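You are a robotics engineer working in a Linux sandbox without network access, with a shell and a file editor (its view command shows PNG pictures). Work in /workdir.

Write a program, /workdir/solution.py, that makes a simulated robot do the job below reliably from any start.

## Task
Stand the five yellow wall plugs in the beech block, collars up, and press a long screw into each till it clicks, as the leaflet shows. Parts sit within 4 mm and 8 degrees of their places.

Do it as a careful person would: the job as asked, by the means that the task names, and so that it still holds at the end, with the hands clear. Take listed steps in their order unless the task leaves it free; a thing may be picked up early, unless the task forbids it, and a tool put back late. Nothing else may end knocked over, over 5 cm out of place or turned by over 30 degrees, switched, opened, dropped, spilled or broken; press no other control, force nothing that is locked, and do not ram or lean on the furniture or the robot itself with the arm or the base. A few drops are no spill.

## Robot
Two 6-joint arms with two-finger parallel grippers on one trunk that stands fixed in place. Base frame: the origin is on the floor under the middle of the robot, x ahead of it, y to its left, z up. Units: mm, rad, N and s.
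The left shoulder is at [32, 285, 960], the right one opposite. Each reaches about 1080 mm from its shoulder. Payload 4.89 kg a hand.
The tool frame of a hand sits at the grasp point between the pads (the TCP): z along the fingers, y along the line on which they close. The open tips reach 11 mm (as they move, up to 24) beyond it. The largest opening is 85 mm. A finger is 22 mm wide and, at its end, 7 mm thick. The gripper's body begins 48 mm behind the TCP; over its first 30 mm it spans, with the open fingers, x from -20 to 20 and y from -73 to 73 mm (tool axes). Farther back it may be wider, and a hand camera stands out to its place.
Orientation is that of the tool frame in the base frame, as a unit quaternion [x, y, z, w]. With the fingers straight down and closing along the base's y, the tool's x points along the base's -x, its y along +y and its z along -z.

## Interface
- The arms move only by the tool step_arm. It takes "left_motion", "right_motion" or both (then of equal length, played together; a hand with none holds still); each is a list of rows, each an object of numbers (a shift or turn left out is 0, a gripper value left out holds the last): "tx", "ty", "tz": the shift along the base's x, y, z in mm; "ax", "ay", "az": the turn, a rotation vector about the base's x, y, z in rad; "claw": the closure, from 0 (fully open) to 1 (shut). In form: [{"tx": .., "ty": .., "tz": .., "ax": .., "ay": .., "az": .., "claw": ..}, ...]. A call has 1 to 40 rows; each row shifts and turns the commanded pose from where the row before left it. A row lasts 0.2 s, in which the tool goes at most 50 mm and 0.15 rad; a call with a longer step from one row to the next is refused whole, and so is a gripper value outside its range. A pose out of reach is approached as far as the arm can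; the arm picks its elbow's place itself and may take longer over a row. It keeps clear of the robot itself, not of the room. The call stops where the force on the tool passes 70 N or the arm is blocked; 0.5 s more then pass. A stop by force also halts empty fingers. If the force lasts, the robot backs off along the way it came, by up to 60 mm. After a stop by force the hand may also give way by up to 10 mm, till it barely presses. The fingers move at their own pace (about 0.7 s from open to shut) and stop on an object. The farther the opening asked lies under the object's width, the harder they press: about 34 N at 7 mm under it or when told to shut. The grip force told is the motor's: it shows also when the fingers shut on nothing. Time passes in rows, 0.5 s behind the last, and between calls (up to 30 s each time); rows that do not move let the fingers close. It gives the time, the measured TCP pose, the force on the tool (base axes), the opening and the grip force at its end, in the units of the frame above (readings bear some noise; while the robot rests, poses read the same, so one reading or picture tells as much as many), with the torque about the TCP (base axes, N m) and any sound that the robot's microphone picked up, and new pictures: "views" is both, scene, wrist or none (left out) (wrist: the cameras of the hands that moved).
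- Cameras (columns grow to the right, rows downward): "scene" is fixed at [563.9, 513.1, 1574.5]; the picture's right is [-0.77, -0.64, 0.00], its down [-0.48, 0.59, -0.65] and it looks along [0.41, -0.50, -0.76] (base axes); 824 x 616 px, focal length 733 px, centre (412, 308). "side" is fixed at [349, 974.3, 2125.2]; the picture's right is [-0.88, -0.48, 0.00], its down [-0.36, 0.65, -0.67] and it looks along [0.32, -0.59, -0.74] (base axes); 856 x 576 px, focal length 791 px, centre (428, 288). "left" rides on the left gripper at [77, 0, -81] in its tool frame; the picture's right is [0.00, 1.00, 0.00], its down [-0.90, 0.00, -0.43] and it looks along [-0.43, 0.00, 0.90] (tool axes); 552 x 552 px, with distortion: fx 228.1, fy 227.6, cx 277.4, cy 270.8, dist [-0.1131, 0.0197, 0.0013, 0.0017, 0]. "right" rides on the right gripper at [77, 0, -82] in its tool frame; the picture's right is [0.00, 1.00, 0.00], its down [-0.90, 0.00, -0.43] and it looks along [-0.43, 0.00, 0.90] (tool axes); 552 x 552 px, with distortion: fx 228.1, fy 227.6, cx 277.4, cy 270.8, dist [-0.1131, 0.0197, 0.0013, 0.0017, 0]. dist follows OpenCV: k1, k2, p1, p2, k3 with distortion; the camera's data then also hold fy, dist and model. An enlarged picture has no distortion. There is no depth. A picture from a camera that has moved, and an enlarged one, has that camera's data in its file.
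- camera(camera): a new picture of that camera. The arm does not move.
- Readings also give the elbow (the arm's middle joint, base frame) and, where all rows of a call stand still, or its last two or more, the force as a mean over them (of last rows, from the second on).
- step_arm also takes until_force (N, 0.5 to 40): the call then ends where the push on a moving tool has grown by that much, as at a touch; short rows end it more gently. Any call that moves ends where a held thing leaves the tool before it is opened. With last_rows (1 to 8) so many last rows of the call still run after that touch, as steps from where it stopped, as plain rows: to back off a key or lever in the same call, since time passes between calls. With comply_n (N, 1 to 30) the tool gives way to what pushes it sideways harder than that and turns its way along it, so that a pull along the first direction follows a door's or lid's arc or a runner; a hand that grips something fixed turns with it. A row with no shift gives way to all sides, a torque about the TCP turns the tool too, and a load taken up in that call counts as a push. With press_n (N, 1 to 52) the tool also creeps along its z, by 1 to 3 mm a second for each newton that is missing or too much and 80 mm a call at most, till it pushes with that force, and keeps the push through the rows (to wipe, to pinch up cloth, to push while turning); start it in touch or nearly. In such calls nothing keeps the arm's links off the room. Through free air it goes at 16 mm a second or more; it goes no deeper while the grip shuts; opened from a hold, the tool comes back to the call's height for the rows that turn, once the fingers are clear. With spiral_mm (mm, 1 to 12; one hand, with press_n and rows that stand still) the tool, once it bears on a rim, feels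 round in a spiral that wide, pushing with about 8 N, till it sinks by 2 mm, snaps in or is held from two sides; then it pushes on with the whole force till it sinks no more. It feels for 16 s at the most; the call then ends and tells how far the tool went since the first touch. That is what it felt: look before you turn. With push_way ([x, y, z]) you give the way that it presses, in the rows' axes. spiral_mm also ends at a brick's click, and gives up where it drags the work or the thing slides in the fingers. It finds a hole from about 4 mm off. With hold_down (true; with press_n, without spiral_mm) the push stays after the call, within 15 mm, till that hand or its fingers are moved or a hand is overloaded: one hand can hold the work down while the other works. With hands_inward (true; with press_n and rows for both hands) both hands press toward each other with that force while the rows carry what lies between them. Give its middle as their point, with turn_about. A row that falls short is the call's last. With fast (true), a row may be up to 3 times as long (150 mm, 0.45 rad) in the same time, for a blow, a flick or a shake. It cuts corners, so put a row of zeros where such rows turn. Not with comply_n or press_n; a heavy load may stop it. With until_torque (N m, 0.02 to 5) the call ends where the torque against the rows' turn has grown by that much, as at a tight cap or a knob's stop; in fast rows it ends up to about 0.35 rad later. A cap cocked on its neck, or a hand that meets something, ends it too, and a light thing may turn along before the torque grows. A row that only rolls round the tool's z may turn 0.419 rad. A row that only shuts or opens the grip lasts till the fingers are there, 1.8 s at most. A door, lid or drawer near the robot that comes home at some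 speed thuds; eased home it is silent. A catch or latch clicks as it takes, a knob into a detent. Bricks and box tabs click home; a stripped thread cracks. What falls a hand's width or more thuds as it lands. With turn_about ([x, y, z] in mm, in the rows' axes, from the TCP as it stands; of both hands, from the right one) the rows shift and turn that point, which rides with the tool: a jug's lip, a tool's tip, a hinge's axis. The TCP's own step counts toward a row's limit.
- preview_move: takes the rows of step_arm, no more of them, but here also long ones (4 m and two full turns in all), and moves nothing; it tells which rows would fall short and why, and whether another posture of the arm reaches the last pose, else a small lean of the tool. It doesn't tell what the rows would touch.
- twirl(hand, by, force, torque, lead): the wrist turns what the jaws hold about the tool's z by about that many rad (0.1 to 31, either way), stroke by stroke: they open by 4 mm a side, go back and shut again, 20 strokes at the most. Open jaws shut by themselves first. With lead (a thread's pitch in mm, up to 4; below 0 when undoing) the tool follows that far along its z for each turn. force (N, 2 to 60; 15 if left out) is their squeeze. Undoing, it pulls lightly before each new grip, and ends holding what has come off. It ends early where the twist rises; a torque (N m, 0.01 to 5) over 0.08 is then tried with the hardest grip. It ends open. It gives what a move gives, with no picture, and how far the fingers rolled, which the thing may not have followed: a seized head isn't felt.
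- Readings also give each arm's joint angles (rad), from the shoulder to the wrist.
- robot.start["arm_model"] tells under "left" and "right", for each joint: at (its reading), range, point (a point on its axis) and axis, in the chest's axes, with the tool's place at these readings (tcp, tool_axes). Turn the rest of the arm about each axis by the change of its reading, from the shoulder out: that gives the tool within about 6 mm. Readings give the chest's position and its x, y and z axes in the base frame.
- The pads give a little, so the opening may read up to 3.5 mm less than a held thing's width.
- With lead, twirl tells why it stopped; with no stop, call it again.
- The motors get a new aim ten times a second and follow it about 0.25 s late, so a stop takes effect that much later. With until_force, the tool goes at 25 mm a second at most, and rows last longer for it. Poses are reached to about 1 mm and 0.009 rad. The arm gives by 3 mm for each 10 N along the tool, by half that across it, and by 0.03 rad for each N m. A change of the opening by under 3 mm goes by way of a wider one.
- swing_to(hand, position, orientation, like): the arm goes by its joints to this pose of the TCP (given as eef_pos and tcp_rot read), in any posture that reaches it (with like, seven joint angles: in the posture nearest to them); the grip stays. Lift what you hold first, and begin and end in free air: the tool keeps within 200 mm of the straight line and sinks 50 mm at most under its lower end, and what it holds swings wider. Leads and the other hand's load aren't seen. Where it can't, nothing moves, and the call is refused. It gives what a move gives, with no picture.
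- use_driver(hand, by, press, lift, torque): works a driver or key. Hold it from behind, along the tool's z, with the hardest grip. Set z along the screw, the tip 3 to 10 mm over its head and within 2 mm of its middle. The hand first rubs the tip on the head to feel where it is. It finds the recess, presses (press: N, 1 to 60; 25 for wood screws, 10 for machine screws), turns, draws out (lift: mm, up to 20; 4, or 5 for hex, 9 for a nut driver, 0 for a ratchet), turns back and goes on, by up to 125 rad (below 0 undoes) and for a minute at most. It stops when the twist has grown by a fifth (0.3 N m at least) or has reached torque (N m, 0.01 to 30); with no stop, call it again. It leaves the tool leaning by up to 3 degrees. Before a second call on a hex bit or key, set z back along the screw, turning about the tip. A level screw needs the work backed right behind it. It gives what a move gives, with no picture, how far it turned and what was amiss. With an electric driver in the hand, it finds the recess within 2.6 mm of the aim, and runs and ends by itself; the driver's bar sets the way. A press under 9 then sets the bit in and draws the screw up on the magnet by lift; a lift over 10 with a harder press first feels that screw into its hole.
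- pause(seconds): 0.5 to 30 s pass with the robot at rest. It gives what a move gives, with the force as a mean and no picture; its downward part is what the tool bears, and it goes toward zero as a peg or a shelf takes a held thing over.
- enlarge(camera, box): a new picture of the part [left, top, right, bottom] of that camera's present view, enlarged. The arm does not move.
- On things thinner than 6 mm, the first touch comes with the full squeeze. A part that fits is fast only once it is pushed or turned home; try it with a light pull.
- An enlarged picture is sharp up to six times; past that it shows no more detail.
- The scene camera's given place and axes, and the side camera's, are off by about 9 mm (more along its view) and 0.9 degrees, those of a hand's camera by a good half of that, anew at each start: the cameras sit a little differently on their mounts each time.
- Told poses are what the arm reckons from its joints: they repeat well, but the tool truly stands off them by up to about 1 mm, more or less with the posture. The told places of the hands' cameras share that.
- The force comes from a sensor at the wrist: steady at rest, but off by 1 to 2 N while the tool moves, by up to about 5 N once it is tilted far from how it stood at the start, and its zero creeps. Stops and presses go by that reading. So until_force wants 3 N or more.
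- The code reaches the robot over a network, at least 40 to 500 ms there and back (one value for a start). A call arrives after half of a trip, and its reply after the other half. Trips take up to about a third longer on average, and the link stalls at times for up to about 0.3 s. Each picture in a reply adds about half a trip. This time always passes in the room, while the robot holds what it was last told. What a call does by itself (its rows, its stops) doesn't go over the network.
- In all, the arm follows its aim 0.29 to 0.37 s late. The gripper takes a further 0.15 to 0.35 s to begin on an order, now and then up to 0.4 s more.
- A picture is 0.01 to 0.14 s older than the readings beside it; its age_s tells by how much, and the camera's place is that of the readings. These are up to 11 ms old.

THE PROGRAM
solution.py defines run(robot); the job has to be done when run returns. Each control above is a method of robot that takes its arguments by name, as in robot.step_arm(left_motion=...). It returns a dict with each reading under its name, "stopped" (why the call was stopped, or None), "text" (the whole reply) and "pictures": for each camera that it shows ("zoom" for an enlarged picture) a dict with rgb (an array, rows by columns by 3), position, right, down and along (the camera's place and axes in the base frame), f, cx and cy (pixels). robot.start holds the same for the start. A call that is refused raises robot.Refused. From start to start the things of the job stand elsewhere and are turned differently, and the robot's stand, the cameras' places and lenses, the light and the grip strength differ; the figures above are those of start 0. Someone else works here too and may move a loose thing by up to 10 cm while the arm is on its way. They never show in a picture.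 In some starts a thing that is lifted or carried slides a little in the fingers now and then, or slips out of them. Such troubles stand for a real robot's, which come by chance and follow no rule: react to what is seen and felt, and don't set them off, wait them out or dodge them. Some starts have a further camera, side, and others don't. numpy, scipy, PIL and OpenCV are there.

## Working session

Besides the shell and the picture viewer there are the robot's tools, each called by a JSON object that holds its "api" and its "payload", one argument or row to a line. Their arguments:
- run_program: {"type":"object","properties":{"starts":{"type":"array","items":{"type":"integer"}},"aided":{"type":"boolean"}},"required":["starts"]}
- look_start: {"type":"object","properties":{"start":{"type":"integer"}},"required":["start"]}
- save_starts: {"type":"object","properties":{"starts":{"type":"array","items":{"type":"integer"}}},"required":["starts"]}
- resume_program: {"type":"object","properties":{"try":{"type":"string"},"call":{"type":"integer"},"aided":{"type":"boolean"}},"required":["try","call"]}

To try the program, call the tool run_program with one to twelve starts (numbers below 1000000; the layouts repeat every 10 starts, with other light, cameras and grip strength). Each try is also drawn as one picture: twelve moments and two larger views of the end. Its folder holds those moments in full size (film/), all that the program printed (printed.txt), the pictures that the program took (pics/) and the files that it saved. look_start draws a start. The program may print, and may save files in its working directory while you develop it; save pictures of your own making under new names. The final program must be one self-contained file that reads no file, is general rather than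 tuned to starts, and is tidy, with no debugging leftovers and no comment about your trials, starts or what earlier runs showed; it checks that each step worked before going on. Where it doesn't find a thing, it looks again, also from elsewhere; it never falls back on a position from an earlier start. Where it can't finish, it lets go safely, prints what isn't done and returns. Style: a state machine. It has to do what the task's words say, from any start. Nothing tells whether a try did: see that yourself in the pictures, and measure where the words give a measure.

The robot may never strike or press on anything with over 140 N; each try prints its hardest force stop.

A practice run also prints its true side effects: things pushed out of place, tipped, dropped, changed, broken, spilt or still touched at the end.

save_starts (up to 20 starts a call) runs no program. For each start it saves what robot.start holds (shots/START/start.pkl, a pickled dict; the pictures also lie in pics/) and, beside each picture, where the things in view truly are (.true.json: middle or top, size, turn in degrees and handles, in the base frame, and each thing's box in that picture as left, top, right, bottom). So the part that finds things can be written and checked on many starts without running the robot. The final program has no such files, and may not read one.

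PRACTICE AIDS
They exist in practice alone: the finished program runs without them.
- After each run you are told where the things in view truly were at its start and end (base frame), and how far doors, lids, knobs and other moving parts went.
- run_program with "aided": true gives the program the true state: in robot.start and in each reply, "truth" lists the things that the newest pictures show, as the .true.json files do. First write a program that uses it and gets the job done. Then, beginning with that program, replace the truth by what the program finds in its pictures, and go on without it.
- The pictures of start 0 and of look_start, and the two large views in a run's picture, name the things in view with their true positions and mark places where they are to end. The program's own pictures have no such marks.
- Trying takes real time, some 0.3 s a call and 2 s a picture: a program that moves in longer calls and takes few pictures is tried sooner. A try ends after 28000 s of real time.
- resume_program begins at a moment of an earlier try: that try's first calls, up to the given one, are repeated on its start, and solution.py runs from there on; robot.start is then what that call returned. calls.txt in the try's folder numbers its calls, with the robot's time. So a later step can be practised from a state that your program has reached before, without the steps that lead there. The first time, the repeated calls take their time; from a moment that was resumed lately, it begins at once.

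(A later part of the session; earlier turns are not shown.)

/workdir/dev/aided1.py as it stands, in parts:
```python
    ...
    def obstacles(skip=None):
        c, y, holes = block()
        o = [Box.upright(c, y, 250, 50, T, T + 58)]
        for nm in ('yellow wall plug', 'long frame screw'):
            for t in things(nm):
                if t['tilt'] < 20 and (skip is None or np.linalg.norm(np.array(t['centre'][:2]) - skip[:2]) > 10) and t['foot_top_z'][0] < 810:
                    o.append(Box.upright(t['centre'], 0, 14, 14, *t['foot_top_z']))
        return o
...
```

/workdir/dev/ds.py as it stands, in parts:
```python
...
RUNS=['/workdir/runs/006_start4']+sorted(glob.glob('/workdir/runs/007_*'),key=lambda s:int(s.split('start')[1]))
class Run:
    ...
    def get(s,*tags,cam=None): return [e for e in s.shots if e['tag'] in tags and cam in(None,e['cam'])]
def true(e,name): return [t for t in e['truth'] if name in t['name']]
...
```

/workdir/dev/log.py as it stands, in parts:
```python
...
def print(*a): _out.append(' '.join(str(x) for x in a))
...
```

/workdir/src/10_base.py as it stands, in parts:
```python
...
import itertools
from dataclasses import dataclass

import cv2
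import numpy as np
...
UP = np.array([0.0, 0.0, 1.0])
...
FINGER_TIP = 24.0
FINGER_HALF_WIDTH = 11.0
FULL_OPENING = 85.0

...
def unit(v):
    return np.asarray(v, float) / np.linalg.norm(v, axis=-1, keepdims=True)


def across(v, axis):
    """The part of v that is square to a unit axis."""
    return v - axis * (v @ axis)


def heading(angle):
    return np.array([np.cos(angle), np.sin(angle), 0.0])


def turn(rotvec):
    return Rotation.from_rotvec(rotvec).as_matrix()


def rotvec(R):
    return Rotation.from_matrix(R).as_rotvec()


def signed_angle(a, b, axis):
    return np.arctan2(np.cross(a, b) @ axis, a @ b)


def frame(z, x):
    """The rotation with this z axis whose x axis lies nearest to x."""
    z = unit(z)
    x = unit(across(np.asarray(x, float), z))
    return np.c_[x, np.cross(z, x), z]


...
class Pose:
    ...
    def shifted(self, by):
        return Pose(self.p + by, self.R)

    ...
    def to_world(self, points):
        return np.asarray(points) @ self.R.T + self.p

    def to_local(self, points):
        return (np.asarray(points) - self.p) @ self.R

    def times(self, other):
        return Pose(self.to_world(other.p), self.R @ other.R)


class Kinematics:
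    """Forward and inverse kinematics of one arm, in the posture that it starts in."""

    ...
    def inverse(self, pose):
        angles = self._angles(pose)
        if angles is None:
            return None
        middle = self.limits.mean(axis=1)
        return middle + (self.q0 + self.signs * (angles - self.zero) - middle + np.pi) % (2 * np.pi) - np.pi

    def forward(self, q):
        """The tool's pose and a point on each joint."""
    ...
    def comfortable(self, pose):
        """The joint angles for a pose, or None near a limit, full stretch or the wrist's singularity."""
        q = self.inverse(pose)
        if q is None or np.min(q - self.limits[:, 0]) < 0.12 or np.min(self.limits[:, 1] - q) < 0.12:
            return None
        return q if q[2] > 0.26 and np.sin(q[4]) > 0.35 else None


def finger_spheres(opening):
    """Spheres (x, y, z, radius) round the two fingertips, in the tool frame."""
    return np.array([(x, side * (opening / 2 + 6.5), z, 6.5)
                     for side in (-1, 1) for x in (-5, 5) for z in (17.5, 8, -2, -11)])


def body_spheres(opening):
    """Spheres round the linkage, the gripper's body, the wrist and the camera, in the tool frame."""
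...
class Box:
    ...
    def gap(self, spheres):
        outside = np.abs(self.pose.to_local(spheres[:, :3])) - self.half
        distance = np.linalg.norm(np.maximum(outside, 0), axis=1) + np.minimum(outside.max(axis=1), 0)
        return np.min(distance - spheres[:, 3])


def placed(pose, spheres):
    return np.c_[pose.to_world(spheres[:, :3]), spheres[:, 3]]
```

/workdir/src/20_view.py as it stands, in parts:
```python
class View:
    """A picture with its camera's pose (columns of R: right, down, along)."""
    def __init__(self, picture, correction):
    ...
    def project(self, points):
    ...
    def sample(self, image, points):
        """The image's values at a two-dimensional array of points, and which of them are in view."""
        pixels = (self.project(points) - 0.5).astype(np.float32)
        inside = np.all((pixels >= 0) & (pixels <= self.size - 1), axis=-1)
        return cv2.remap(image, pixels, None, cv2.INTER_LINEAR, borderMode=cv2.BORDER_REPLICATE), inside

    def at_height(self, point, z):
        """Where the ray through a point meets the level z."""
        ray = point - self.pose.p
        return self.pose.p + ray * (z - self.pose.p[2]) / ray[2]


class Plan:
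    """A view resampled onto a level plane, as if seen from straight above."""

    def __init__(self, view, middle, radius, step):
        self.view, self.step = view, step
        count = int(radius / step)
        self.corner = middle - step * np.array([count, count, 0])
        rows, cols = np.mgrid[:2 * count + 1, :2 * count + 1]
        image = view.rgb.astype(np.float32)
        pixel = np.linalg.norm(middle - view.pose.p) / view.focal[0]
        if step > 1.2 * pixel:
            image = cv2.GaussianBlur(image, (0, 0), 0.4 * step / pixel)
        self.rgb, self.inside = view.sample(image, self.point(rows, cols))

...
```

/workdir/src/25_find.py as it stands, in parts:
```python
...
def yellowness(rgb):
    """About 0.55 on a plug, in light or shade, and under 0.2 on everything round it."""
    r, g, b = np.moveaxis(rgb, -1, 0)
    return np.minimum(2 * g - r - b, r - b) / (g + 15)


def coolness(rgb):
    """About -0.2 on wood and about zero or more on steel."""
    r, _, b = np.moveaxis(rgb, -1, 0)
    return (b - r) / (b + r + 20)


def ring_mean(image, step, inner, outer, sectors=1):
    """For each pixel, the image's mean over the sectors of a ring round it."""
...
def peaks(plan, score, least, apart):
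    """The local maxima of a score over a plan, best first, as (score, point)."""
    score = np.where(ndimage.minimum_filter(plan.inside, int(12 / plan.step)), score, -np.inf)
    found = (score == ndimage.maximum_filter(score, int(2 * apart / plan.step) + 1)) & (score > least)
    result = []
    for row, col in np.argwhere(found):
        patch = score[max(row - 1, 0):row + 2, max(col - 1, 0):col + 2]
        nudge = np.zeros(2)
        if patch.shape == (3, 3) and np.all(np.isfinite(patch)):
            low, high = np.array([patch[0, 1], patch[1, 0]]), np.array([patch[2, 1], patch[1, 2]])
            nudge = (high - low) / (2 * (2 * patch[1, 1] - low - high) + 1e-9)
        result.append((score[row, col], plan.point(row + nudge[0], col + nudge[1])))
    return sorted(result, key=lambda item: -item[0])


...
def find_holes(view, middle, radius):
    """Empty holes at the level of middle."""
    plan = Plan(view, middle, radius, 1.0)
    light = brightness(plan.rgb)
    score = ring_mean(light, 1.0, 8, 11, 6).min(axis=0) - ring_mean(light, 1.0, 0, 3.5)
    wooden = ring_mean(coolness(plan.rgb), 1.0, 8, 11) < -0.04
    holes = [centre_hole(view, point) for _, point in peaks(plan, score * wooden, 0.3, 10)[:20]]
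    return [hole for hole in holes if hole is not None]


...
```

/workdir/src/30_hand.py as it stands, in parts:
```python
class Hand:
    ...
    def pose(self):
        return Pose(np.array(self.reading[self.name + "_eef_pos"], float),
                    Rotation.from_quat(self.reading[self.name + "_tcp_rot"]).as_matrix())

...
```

```bash
cd /workdir && cat > src/27_parts.py <<'E'


def find_collars(view, middle, radius, step=0.6):
    """Open collars at the level of middle: a lit yellow ring round a darker mouth."""
    plan = Plan(view, middle, radius, step)
    glow = np.clip(yellowness(plan.rgb), 0, 1) * plan.rgb[..., 1]
    ring = ring_mean(glow, step, 5.2, 6.6, 8)
    around = np.median(ring_mean(glow, step, 7.6, 9.5, 8), axis=0)
    mouth = ring_mean(glow, step, 0, 4.5)
    score = (ring.min(axis=0) + ring.mean(axis=0) - around - mouth) / (2 * ring.mean(axis=0) + 60)
    return peaks(plan, score, 0.27, 8)


def find_heads(views, middle, radius, step=0.7):
    """Screw heads with their tops at the level of middle: an even disc of steel in all the views."""
    scores = []
    for view in views:
        plan = Plan(view, middle - 2 * UP, radius, step)
        cool = coolness(plan.rgb)
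        steel = np.log(plan.rgb[..., 2] + 10) + np.clip(cool, -0.3, 0.05)
        core = ring_mean(steel, step, 0, 4.8)
        mottle = np.sqrt(np.maximum(ring_mean(steel ** 2, step, 0, 4.8) - core ** 2, 0))
        around = np.sort(ring_mean(steel, step, 8, 12, 8), axis=0)[5:7].mean(axis=0)
        grey = np.abs(ring_mean(cool, step, 0, 4.8) - 0.07) < 0.15
        scores.append((core - around - mottle) * grey * plan.inside)
    score = np.min([ndimage.maximum_filter(s, 5) for s in scores], axis=0) > 0.33
    return [head + 2 * UP for head in peaks(plan, score * np.mean(scores, axis=0), 0.2, 10)]


@dataclass(frozen=True)
class Kind:
    """A kind of part. Its profile gives the radius by the distance from the tip."""
    name: str
    profile: tuple
    grip: float

    @property
    def length(self):
        return self.profile[-1][0]

    def radius(self, stations):
        return np.interp(stations, *np.transpose(self.profile))


PLUG = Kind("plug", ((0, 3.3), (5, 4.8), (75.5, 5), (78.5, 7), (80, 7)), 39.0)
SCREW = Kind("screw", ((0, 0.5), (6, 2.9), (46, 2.9), (48, 3.4), (84.5, 3.4), (85, 7.5), (87, 7.5), (88, 5.4),
                       (93, 5.4)), 57.0)


@dataclass
class Rod:
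    """A plug or screw somewhere; its axis points to its tip."""
    kind: Kind
    tip: np.ndarray
    axis: np.ndarray

    def at(self, station):
        return self.tip - np.multiply.outer(station, self.axis)

    @property
    def middle(self):
        return self.at(self.kind.length / 2)

    def carried(self, before, after):
        """The rod after the pose that it rides with has changed."""
        return Rod(self.kind, after.to_world(before.to_local(self.tip)), after.R @ before.R.T @ self.axis)


def outline_contrast(kind, tips, axes, view, evidence, stations, margin):
    """For each of many rods, how much more evidence lies just inside its outline than just outside."""
    def drop(edge, outward, reach):
        return (view.sample(evidence, edge - outward * np.minimum(margin, reach))[0]
                - view.sample(evidence, edge + outward * margin)[0])

    side = unit(np.cross(axes, tips - view.pose.p))[:, None]
    line = tips[:, None] - stations[:, None] * axes[:, None]
    radius = kind.radius(stations)[:, None]
    flanks = np.mean([drop(line + sign * radius * side, sign * side, radius) for sign in (-1, 1)], axis=(0, 2))
    ends = []
    for station, sign in ((0, 1), (kind.length, -1)):
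        if np.min(np.abs(stations - station)) < 3:
            end, radius = tips - station * axes, kind.radius(station)
            sight = unit(end - view.pose.p)
            facing = np.sum(axes * sight, axis=1, keepdims=True)
            outward = sign * unit(axes - facing * sight)
            edge = (end + outward * radius * np.abs(facing))[:, None] + side * radius * np.array([[-0.4], [0], [0.4]])
            ends.append(drop(edge, outward[:, None], margin).mean(axis=1))
    return 0.8 * flanks + 0.2 * np.mean(ends, axis=0)


def fit_rod(rod, sights, shifts, turns, reach, stations=None):
    """Moves a rod along and about the given directions till its outline fits the evidence best.

    Each sight is a view with an image that is 1 where the rod shows and 0 elsewhere. Gives the rod
    and its contrast in the worst view."""
    if stations is None:
        stations = np.arange(1, rod.kind.length, 1.5)
    pivot, lever = stations.mean(), np.ptp(stations) / 2
    freedom = len(shifts) + len(turns)
    count = 6 if freedom <= 3 else 2
    for size in (reach / count, 1.0, 1.0, 0.5, 0.5, 0.25, 0.12):
        moves = size * np.array(list(itertools.product(range(-count, count + 1), repeat=freedom)))
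        axes = turn(moves[:, len(shifts):] @ np.array(turns) / (2 * lever)) @ rod.axis
        tips = rod.at(pivot) + moves[:, :len(shifts)] @ np.array(shifts) + pivot * axes
        margin, scores = max(1.0, size), []
        for view, evidence in sights:
            blur = 0.6 * margin * view.focal[0] / np.linalg.norm(rod.middle - view.pose.p)
            smooth = cv2.GaussianBlur(evidence, (0, 0), blur)
            scores.append(outline_contrast(rod.kind, tips, axes, view, smooth, stations, margin))
        best = np.argmax(np.mean(scores, axis=0))
        rod, count = Rod(rod.kind, tips[best], axes[best]), 2 if freedom <= 3 else 1
    return rod, np.min(scores, axis=0)[best]


def plug_evidence(view):
    return np.clip((yellowness(view.rgb.astype(np.float32)) - 0.18) / 0.25, 0, 1)


def find_lying(kind, view, evidence, middle, radius, step=1.5):
    """Rods that lie at about the level of middle, the clearest first."""
    plan = Plan(view, middle, radius, step, evidence)
    count = int(kind.length / 2 / step) + 8
    rows, cols = np.mgrid[-count:count + 1, -count:count + 1] * step
    angles, scores = np.arange(36) * np.pi / 36, []
    for angle in angles:
        along = np.abs(rows * np.cos(angle) + cols * np.sin(angle)) - kind.length / 2
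        off = np.abs(cols * np.cos(angle) - rows * np.sin(angle)) - kind.radius(kind.grip)
        inner = np.maximum(along, off) < 0
        outer = (np.maximum(along, off) < 8) & (np.maximum(along, off) > 2)
        scores.append(cv2.filter2D(plan.rgb, -1, (inner / inner.sum() - outer / outer.sum()).astype(np.float32)))
    found = []
    for point in peaks(plan, np.max(scores, axis=0), 0.25, 8)[:10]:
        row, col = np.rint((point - plan.corner)[:2] / step).astype(int)
        axis = heading(angles[np.argmax(np.array(scores)[:, row, col])])
        fits = [fit_rod(Rod(kind, point + way * kind.length / 2, way), [(view, evidence)], np.eye(3)[:2], [UP], 6)
                for way in (axis, -axis)]
        found.append(max(fits, key=lambda fit: fit[1]) + (min(f[1] for f in fits),))
    return sorted(found, key=lambda fit: -fit[1])
E
python - <<'E'
s=open('src/20_view.py').read()
s=s.replace('''    def __init__(self, view, middle, radius, step):
        self.view, self.step = view, step
''','''    def __init__(self, view, middle, radius, step, image=None):
        self.step = step
''').replace("image = view.rgb.astype(np.float32)","image = view.rgb.astype(np.float32) if image is None else image")
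open('src/20_view.py','w').write(s)
s=open('src/25_find.py').read()
s=s.replace('"""The local maxima of a score over a plan, best first, as (score, point)."""','"""The points where a score over a plan has its local maxima, best first."""')
s=s.replace("return sorted(result, key=lambda item: -item[0])","return [point for _, point in sorted(result, key=lambda item: -item[0])]")
s=s.replace("for _, point in peaks(plan, score * wooden","for point in peaks(plan, score * wooden")
open('src/25_find.py','w').write(s)
E
cd dev && cat > d3.py <<'E'
from ds import *
import time
for tag,rad,ks in (('survey',200,[2]),('plug_pre',70,[0,2,4])):
  rows=[];t0=time.process_time();n=0
  for p in RUNS:
    r=Run(p)
    for k in ks:
        e=r.get(tag,cam='left')[k]; v=r.view(e); ts=[t for t in true(e,'wall plug') if t['tilt']>80 and t['centre'][2]>755]
        if tag=='plug_pre': ts=[min(ts,key=lambda t:t['centre'][0])]
        c=np.mean([t['centre'] for t in ts],axis=0); f=find_lying(PLUG,v,plug_evidence(v),c,rad); n+=1
        for t in ts:
            m=[x for x in f if np.linalg.norm(x[0].middle-t['centre'])<8]
            if not m: print('miss',r.name,k); continue
            rod,s,s2=m[0]; rows.append((s,s-s2,*(rod.middle-t['centre'])[:2],np.degrees(signed_angle(heading(np.radians(t['yaw']+90)),rod.axis,UP))))
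        x=[(round(float(s),2),rod.middle.round()) for rod,s,_ in f if min(np.linalg.norm(rod.middle-t['centre']) for t in true(e,'wall plug'))>8]
        if x: print('false',r.name,x)
  g=np.array(rows); print(tag,len(g),'min',g.min(0),'mean',g.mean(0),'max',g.max(0),'t',(time.process_time()-t0)/n)
E
python d3.py
```

```text
survey 55 min [ 0.47  0.01 -1.45 -1.92  0.37] mean [ 0.57  0.03 -0.15 -0.32  1.  ] max [0.66 0.05 1.4  1.85 1.82] t 1.0849026711818182
false 2 [(0.3, array([976., 423., 759.]))]
plug_pre 33 min [ 0.82  0.07 -1.05 -1.87  0.18] mean [ 0.85  0.11  0.29 -0.12 33.14] max [  0.88   0.13   1.58   1.44 179.01] t 0.3864751288181818
```

```bash
cd /workdir/dev && cat > d3.py <<'E'
from ds import *
ims=[]
for p in RUNS:
    r=Run(p)
    for k in (0,2,4):
        e=r.get('plug_pre',cam='left')[k]; v=r.view(e); ts=[t for t in true(e,'wall plug') if t['tilt']>80 and t['centre'][2]>755]
        t=min(ts,key=lambda t:t['centre'][0]); c=np.array(t['centre']); f=find_lying(PLUG,v,plug_evidence(v),c,70)
        rod=[x for x in f if np.linalg.norm(x[0].middle-c)<8][0][0]
        a=np.degrees(signed_angle(heading(np.radians(t['yaw']+90)),rod.axis,UP))
        if abs(a)>5: print(r.name,k,t,rod.axis)
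E
python d3.py
```

```text
4 2 {'name': 'yellow wall plug', 'centre': [945.0, 310.0, 759.0], 'size': [14.0, 13.0, 80.0], 'yaw': -179.0, 'tilt': 90, 'foot_top_z': [751.0, 767.0]} [0. 1. 0.]
2 2 {'name': 'yellow wall plug', 'centre': [944.0, 374.0, 759.0], 'size': [14.0, 13.0, 80.0], 'yaw': -171.0, 'tilt': 90, 'foot_top_z': [752.0, 767.0]} [-0.12  0.99  0.  ]
2 4 {'name': 'yellow wall plug', 'centre': [1019.0, 384.0, 759.0], 'size': [14.0, 13.0, 80.0], 'yaw': -172.0, 'tilt': 90, 'foot_top_z': [751.0, 767.0]} [-0.12  0.99  0.  ]
7 4 {'name': 'yellow wall plug', 'centre': [1030.0, 271.0, 759.0], 'size': [14.0, 13.0, 80.0], 'yaw': -179.0, 'tilt': 90, 'foot_top_z': [752.0, 766.0]} [0.01 1.   0.  ]
9 4 {'name': 'yellow wall plug', 'centre': [1022.0, 309.0, 759.0], 'size': [14.0, 13.0, 80.0], 'yaw': -178.0, 'tilt': 90, 'foot_top_z': [752.0, 766.0]} [-0.  1.  0.]
10 4 {'name': 'yellow wall plug', 'centre': [1023.0, 260.0, 759.0], 'size': [14.0, 13.0, 80.0], 'yaw': 177.0, 'tilt': 90, 'foot_top_z': [751.0, 767.0]} [0.07 1.   0.  ]
```

```bash
cd /workdir && python - <<'E'
s=open('src/10_base.py').read()
s=s.replace('''from dataclasses import dataclass
''','''from dataclasses import dataclass
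from enum import Enum, auto
''')
s=s.replace("FINGER_HALF_WIDTH = 11.0\n","")
s=s.replace('''def placed(pose, spheres):''','''def placed(pose, spheres):''')
s=s.replace('''        return np.min(distance - spheres[:, 3])
''','''        return np.min(distance - spheres[:, 3])

    def rise(self, spheres, margin):
        """How far spheres must be lifted to pass over the box."""
        local = self.pose.to_local(spheres[:, :3])
        beside = np.linalg.norm(np.maximum(np.abs(local[:, :2]) - self.half[:2], 0), axis=1)
        overlap = (spheres[:, 3] + margin) ** 2 - beside ** 2
        return np.max((overlap > 0) * (self.half[2] + np.sqrt(np.abs(overlap)) - local[:, 2]), initial=0)
''')
s=s.replace('''        return Pose(self.to_world(other.p), self.R @ other.R)
''','''        return Pose(self.to_world(other.p), self.R @ other.R)


ORIGIN = Pose(np.zeros(3), np.eye(3))
''')
s+='''

def gap_between(spheres, others):
    distance = np.linalg.norm(spheres[:, None, :3] - others[:, :3], axis=-1)
    return np.min(distance - spheres[:, 3:] - others[:, 3])
'''
open('src/10_base.py','w').write(s)
s=open('src/27_parts.py').read()
s=s.replace('''        found.append(max(fits, key=lambda fit: fit[1]) + (min(f[1] for f in fits),))
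    return sorted(found, key=lambda fit: -fit[1])
''','''        found.append(max(fits, key=lambda fit: fit[1]) + (min(f[1] for f in fits),))
    return sorted(found, key=lambda fit: -fit[1])
''')
i=s.index('def plug_evidence')
s=s[:i]+'''def evidence_of(kind, view):
    """An image that is 1 where the picture has the look of this kind of part."""
    rgb = view.rgb.astype(np.float32)
    if kind is PLUG:
        return np.clip((yellowness(rgb) - 0.18) / 0.25, 0, 1)
    return np.clip((coolness(rgb) + 0.15) / 0.15, 0, 1)


def evidence_of_arrival(kind, before, after):
    """An image that is 1 where a part has come into an otherwise unchanged picture."""
    if kind is PLUG:
        return evidence_of(kind, after) * (1 - evidence_of(kind, before))
    old, new = (cv2.GaussianBlur(np.log(view.rgb.astype(np.float32) + 10), (0, 0), 1.0) for view in (before, after))
    change = new - old - np.median(new - old, axis=(0, 1))
    shade = change.mean(axis=-1)
    tint = np.linalg.norm(change - shade[..., None], axis=-1)
    return np.clip(np.abs(shade) / 0.8 + tint / 0.25, 0, 1)


def either_way(rod, sights, shifts, turns, reach):
    """Like fit_rod, but also decides which end is the tip."""
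    flipped = Rod(rod.kind, rod.at(rod.kind.length), -rod.axis)
    return max((fit_rod(guess, sights, shifts, turns, reach) for guess in (rod, flipped)), key=lambda fit: fit[1])


def bars(kind, view, evidence, middle, radius, step=1.5):
    """Rough rods at the level of middle where the evidence forms a bar of the right size."""
    plan = Plan(view, middle, radius, step, evidence)
    count = int(kind.length / 2 / step) + 8
    rows, cols = np.mgrid[-count:count + 1, -count:count + 1] * step
    angles, scores = np.arange(36) * np.pi / 36, []
    for angle in angles:
        outside = np.maximum(np.abs(rows * np.cos(angle) + cols * np.sin(angle)) - kind.length / 2,
                             np.abs(cols * np.cos(angle) - rows * np.sin(angle)) - kind.radius(kind.grip))
        inner, outer = outside < 0, (outside > 2) & (outside < 8)
        scores.append(cv2.filter2D(plan.image, -1, (inner / inner.sum() - outer / outer.sum()).astype(np.float32)))
    best_angle = angles[np.argmax(scores, axis=0)]
    for point in peaks(plan, np.max(scores, axis=0), 0.25, 8)[:10]:
        axis = heading(best_angle[tuple(np.rint((point - plan.corner)[:2] / step).astype(int))])
        yield Rod(kind, point + axis * kind.length / 2, axis)


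def find_lying(kind, views, middle, radius):
    """Parts that lie on the table, whose level is that of middle, or on something low."""
    sights = [(view, evidence_of(kind, view)) for view in views]
    stations = np.arange(1, kind.length, 3.0)
    found = []
    for bar in bars(kind, *sights[0], middle + 12 * UP, radius):
        middles = np.array([views[0].at_height(bar.middle, middle[2] + z) for z in np.arange(4, 70, 2.0)])
        tips, axes = middles + bar.axis * kind.length / 2, np.tile(bar.axis, (len(middles), 1))
        tip = tips[np.argmax(outline_contrast(kind, tips, axes, *sights[1], stations, 2.5))]
        rod, contrast = either_way(Rod(kind, tip, bar.axis), sights, np.eye(3), [UP, np.cross(UP, bar.axis)], 5)
        if contrast > 0.3 and all(np.linalg.norm(rod.middle - other.middle) > 6 for other in found):
            found.append(rod)
    return found
'''
s=s.replace("plan.rgb","plan.image")
s=s.replace('''    def carried(self, before, after):''','''    @property
    def upright(self):
        return self.axis[2] < -0.9

    def spheres(self):
        stations = np.linspace(0, self.kind.length, 9)
        return np.c_[self.at(stations), np.maximum(self.kind.radius(stations), 5)]

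    def carried(self, before, after):''')
open('src/27_parts.py','w').write(s)
s=open('src/25_find.py').read().replace("plan.rgb","plan.image"); open('src/25_find.py','w').write(s)
s=open('src/20_view.py').read().replace("self.rgb, self.inside = view.sample","self.image, self.inside = view.sample"); open('src/20_view.py','w').write(s)
E
cat > src/30_hand.py <<'E'


class Trouble(Exception):
    """A move that should have been free was stopped."""


class Hand:
    """One arm with its gripper and camera."""

    def __init__(self, robot, name):
        self.robot, self.name = robot, name
        self.reading = robot.start
        self.arm = Kinematics(robot.start["arm_model"][name], np.array(robot.start["chest position"]))
        self.correction = ORIGIN
        self.wide = View(robot.start["pictures"][name], self.correction)
        self.told_mount = Pose(self.pose.to_local(self.wide.told.p), self.pose.R.T @ self.wide.told.R)
        self.held = None
        self.clicked = False

    @property
    def pose(self):
        return Pose(np.array(self.reading[self.name + "_eef_pos"], float),
                    Rotation.from_quat(self.reading[self.name + "_tcp_rot"]).as_matrix())

    @property
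    def force(self):
        return np.array(self.reading[self.name + "_wrist_force"], float)

    @property
    def opening(self):
        return self.reading[self.name + "_grip_width"]

    @property
    def mount(self):
        return self.told_mount.times(self.correction)

    @property
    def load(self):
        """The held part in the base frame; self.held has it in the tool frame."""
        return self.held.carried(ORIGIN, self.pose)

    def step(self, rows, **options):
        """Plays rows; tells whether they all ran."""
        for first in range(0, len(rows), 40):
            self.reading = self.robot.step_arm(**{self.name + "_motion": rows[first:first + 40]}, **options)
            self.clicked |= any(word in str(self.reading.get("heard")) for word in ("snap", "click"))
            if self.held and (self.opening < 3 or "left the tool" in str(self.reading["stopped"])):
                raise Trouble(f"the {self.held.kind.name} left the fingers")
            if self.reading["stopped"]:
                return False
        return True

    def follow(self, poses, opening=None, **options):
        rows, last = [], self.pose
        for pose in poses:
            shift, spin = pose.p - last.p, rotvec(pose.R @ last.R.T)
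            parts = int(max(np.linalg.norm(shift) / 36, np.linalg.norm(spin) / 0.14)) + 1
            row = dict(zip(("tx", "ty", "tz", "ax", "ay", "az"), (np.r_[shift, spin] / parts).tolist()))
            if opening is not None:
                row["claw"] = float(1 - opening / FULL_OPENING)
            rows += [dict(row) for _ in range(parts)]
            last = pose
        return self.step(rows, **options)

    def line(self, *goals, pace=20.0, **options):
        """Goes straight from goal to goal, pace mm a row; tells whether it got there."""
        poses, start = [], self.pose
        for goal in goals:
            shift, spin = goal.p - start.p, rotvec(goal.R @ start.R.T)
            count = int(max(np.linalg.norm(shift), 250 * np.linalg.norm(spin)) / pace) + 1
            poses += [Pose(start.p + shift * t, turn(spin * t) @ start.R) for t in np.arange(1, count + 1) / count]
            start = goal
        return self.follow(poses, **options)

    def set_opening(self, opening):
        self.step([{"claw": float(1 - opening / FULL_OPENING)}])

    def spheres(self, pose, opening):
        """Spheres round the fingers, the hand, the wrist and the forearm."""
        hand = placed(pose, np.vstack([finger_spheres(opening), body_spheres(opening)]))
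        q = self.arm.inverse(pose)
        if q is None:
            return hand
        joints = self.arm.forward(q)[1]
        forearm = np.c_[np.linspace(joints[3], joints[2], 6), np.full(6, 55)]
        return np.vstack([hand, [*joints[4], 58], forearm])

    def clearance(self, poses, opening, obstacles):
        """The least gap from the arm to the obstacles at some poses; far below zero if one is out of reach."""
        if any(self.arm.comfortable(pose) is None for pose in poses):
            return -1e3
        spheres = np.vstack([self.spheres(pose, opening) for pose in poses])
        return min(box.gap(spheres) for box in obstacles)

    def route(self, goal, obstacles, opening):
        """Poses that swing the joints to a goal, lifted as far as it takes to pass over the obstacles."""
        start = self.pose
        q0, q1 = self.arm.inverse(start), self.arm.inverse(goal)
        if q0 is None or q1 is None:
            return [start.shifted(60 * UP), goal]
        coarse = [self.arm.forward(q)[0] for q in np.linspace(q0, q1, 9)]
        length = sum(max(np.linalg.norm(b.p - a.p), 300 * np.linalg.norm(rotvec(b.R @ a.R.T)))
                     for a, b in zip(coarse, coarse[1:]))
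        poses, heights = [], []
        for t in np.linspace(0, 1, int(length / (20 if self.held else 30)) + 3):
            t -= 0.4 * np.sin(2 * np.pi * t) / (2 * np.pi)
            pose = self.arm.forward(q0 + (q1 - q0) * t)[0]
            pose = pose.shifted((1 - t) * (start.p - coarse[0].p) + t * (goal.p - coarse[-1].p))
            spheres = self.spheres(pose, opening)
            if self.held:
                spheres = np.vstack([spheres, placed(pose, self.held.spheres())])
            poses.append(pose)
            heights.append(max(box.rise(spheres, 16) for box in obstacles))
        heights = ndimage.maximum_filter1d(heights, 3) + [pose.p[2] for pose in poses]
        heights = np.minimum(np.maximum.accumulate(heights), np.maximum.accumulate(heights[::-1])[::-1])
        return [pose.shifted(UP * (z - pose.p[2])) for pose, z in zip(poses, heights)] + [goal]

    def look(self, middle, radius):
        """An enlarged picture that just holds a ball round a point."""
        self.wide.pose = self.pose.times(self.mount)
        sight = frame(middle - self.wide.pose.p, self.wide.pose.R[:, 0])
        pixels = np.clip(self.wide.project(middle + radius * np.r_[sight.T[:2], -sight.T[:2]]), 0, self.wide.size)
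        low, high = pixels.min(axis=0), pixels.max(axis=0)
        half = np.clip(np.max(high - low) / 2, self.wide.size.min() / 12, self.wide.size.min() / 2)
        centre = np.clip((low + high) / 2, half, self.wide.size - half)
        box = [int(v) for v in np.r_[centre - half, centre + half]]
        return View(self.robot.enlarge(camera=self.name, box=box)["pictures"]["zoom"], self.correction)

    def bearing(self, point):
        """The direction in which the arm points when it works at a point."""
        offset = point - self.arm.points[0]
        return np.arctan2(offset[1], offset[0]) - np.arcsin(self.arm.side_offset / np.hypot(*offset[:2]))

    def viewpoint(self, target, distance, azimuth, lean, aside):
        """The tool pose from which the camera sees a target at this angle aside from its axis.

        The line of sight leans from straight down toward the azimuth; the fingers lie beyond it."""
        ahead = heading(azimuth)
        sight = np.sin(lean) * ahead - np.cos(lean) * UP
        down = np.cos(lean + aside) * ahead + np.sin(lean + aside) * UP
        along = np.sin(lean + aside) * ahead - np.cos(lean + aside) * UP
        R = np.c_[np.cross(down, along), down, along] @ self.mount.R.T
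        return Pose(target - distance * sight - R @ self.mount.p, R)

    def vantage(self, target, distance, swing, lean):
        """A viewpoint within reach, swung about this far from the arm's bearing and leaning about so much."""
        for ease in np.arange(0, 0.8, 0.05):
            pose = self.viewpoint(target, distance, self.bearing(target) + swing * (1 - ease), lean + ease, 0.25)
            if self.arm.comfortable(pose) is not None:
                break
        return pose


# The corners of a finger's end, in the tool frame, without their place along y.
FINGER_CORNERS = np.array([(-11, 0, FINGER_TIP - 4), (-7, 0, FINGER_TIP), (7, 0, FINGER_TIP), (11, 0, FINGER_TIP - 4)])


def hold(kind, slant, depth):
    """A part in the tool frame: at this angle to the fingers, which reach depth beyond its axis.

    With a positive slant its tip is on the camera's side."""
    axis = np.array([np.sin(slant), 0, np.cos(slant)])
    return Rod(kind, FINGER_TIP * UP - depth * unit(across(UP, axis)) + kind.grip * axis, axis)


def holding(held, tip, axis, approach):
    """The tool pose that puts a held part at a tip and axis, with the fingers coming along the approach."""
    R = frame(axis, approach) @ frame(held.axis, UP).T
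    return Pose(tip - R @ held.tip, R)


def free_length(held):
    """How far a held part's tip stands out beyond the fingers."""
    return np.min((held.tip - FINGER_CORNERS) @ held.axis)
E
```

```text
(no output)
```

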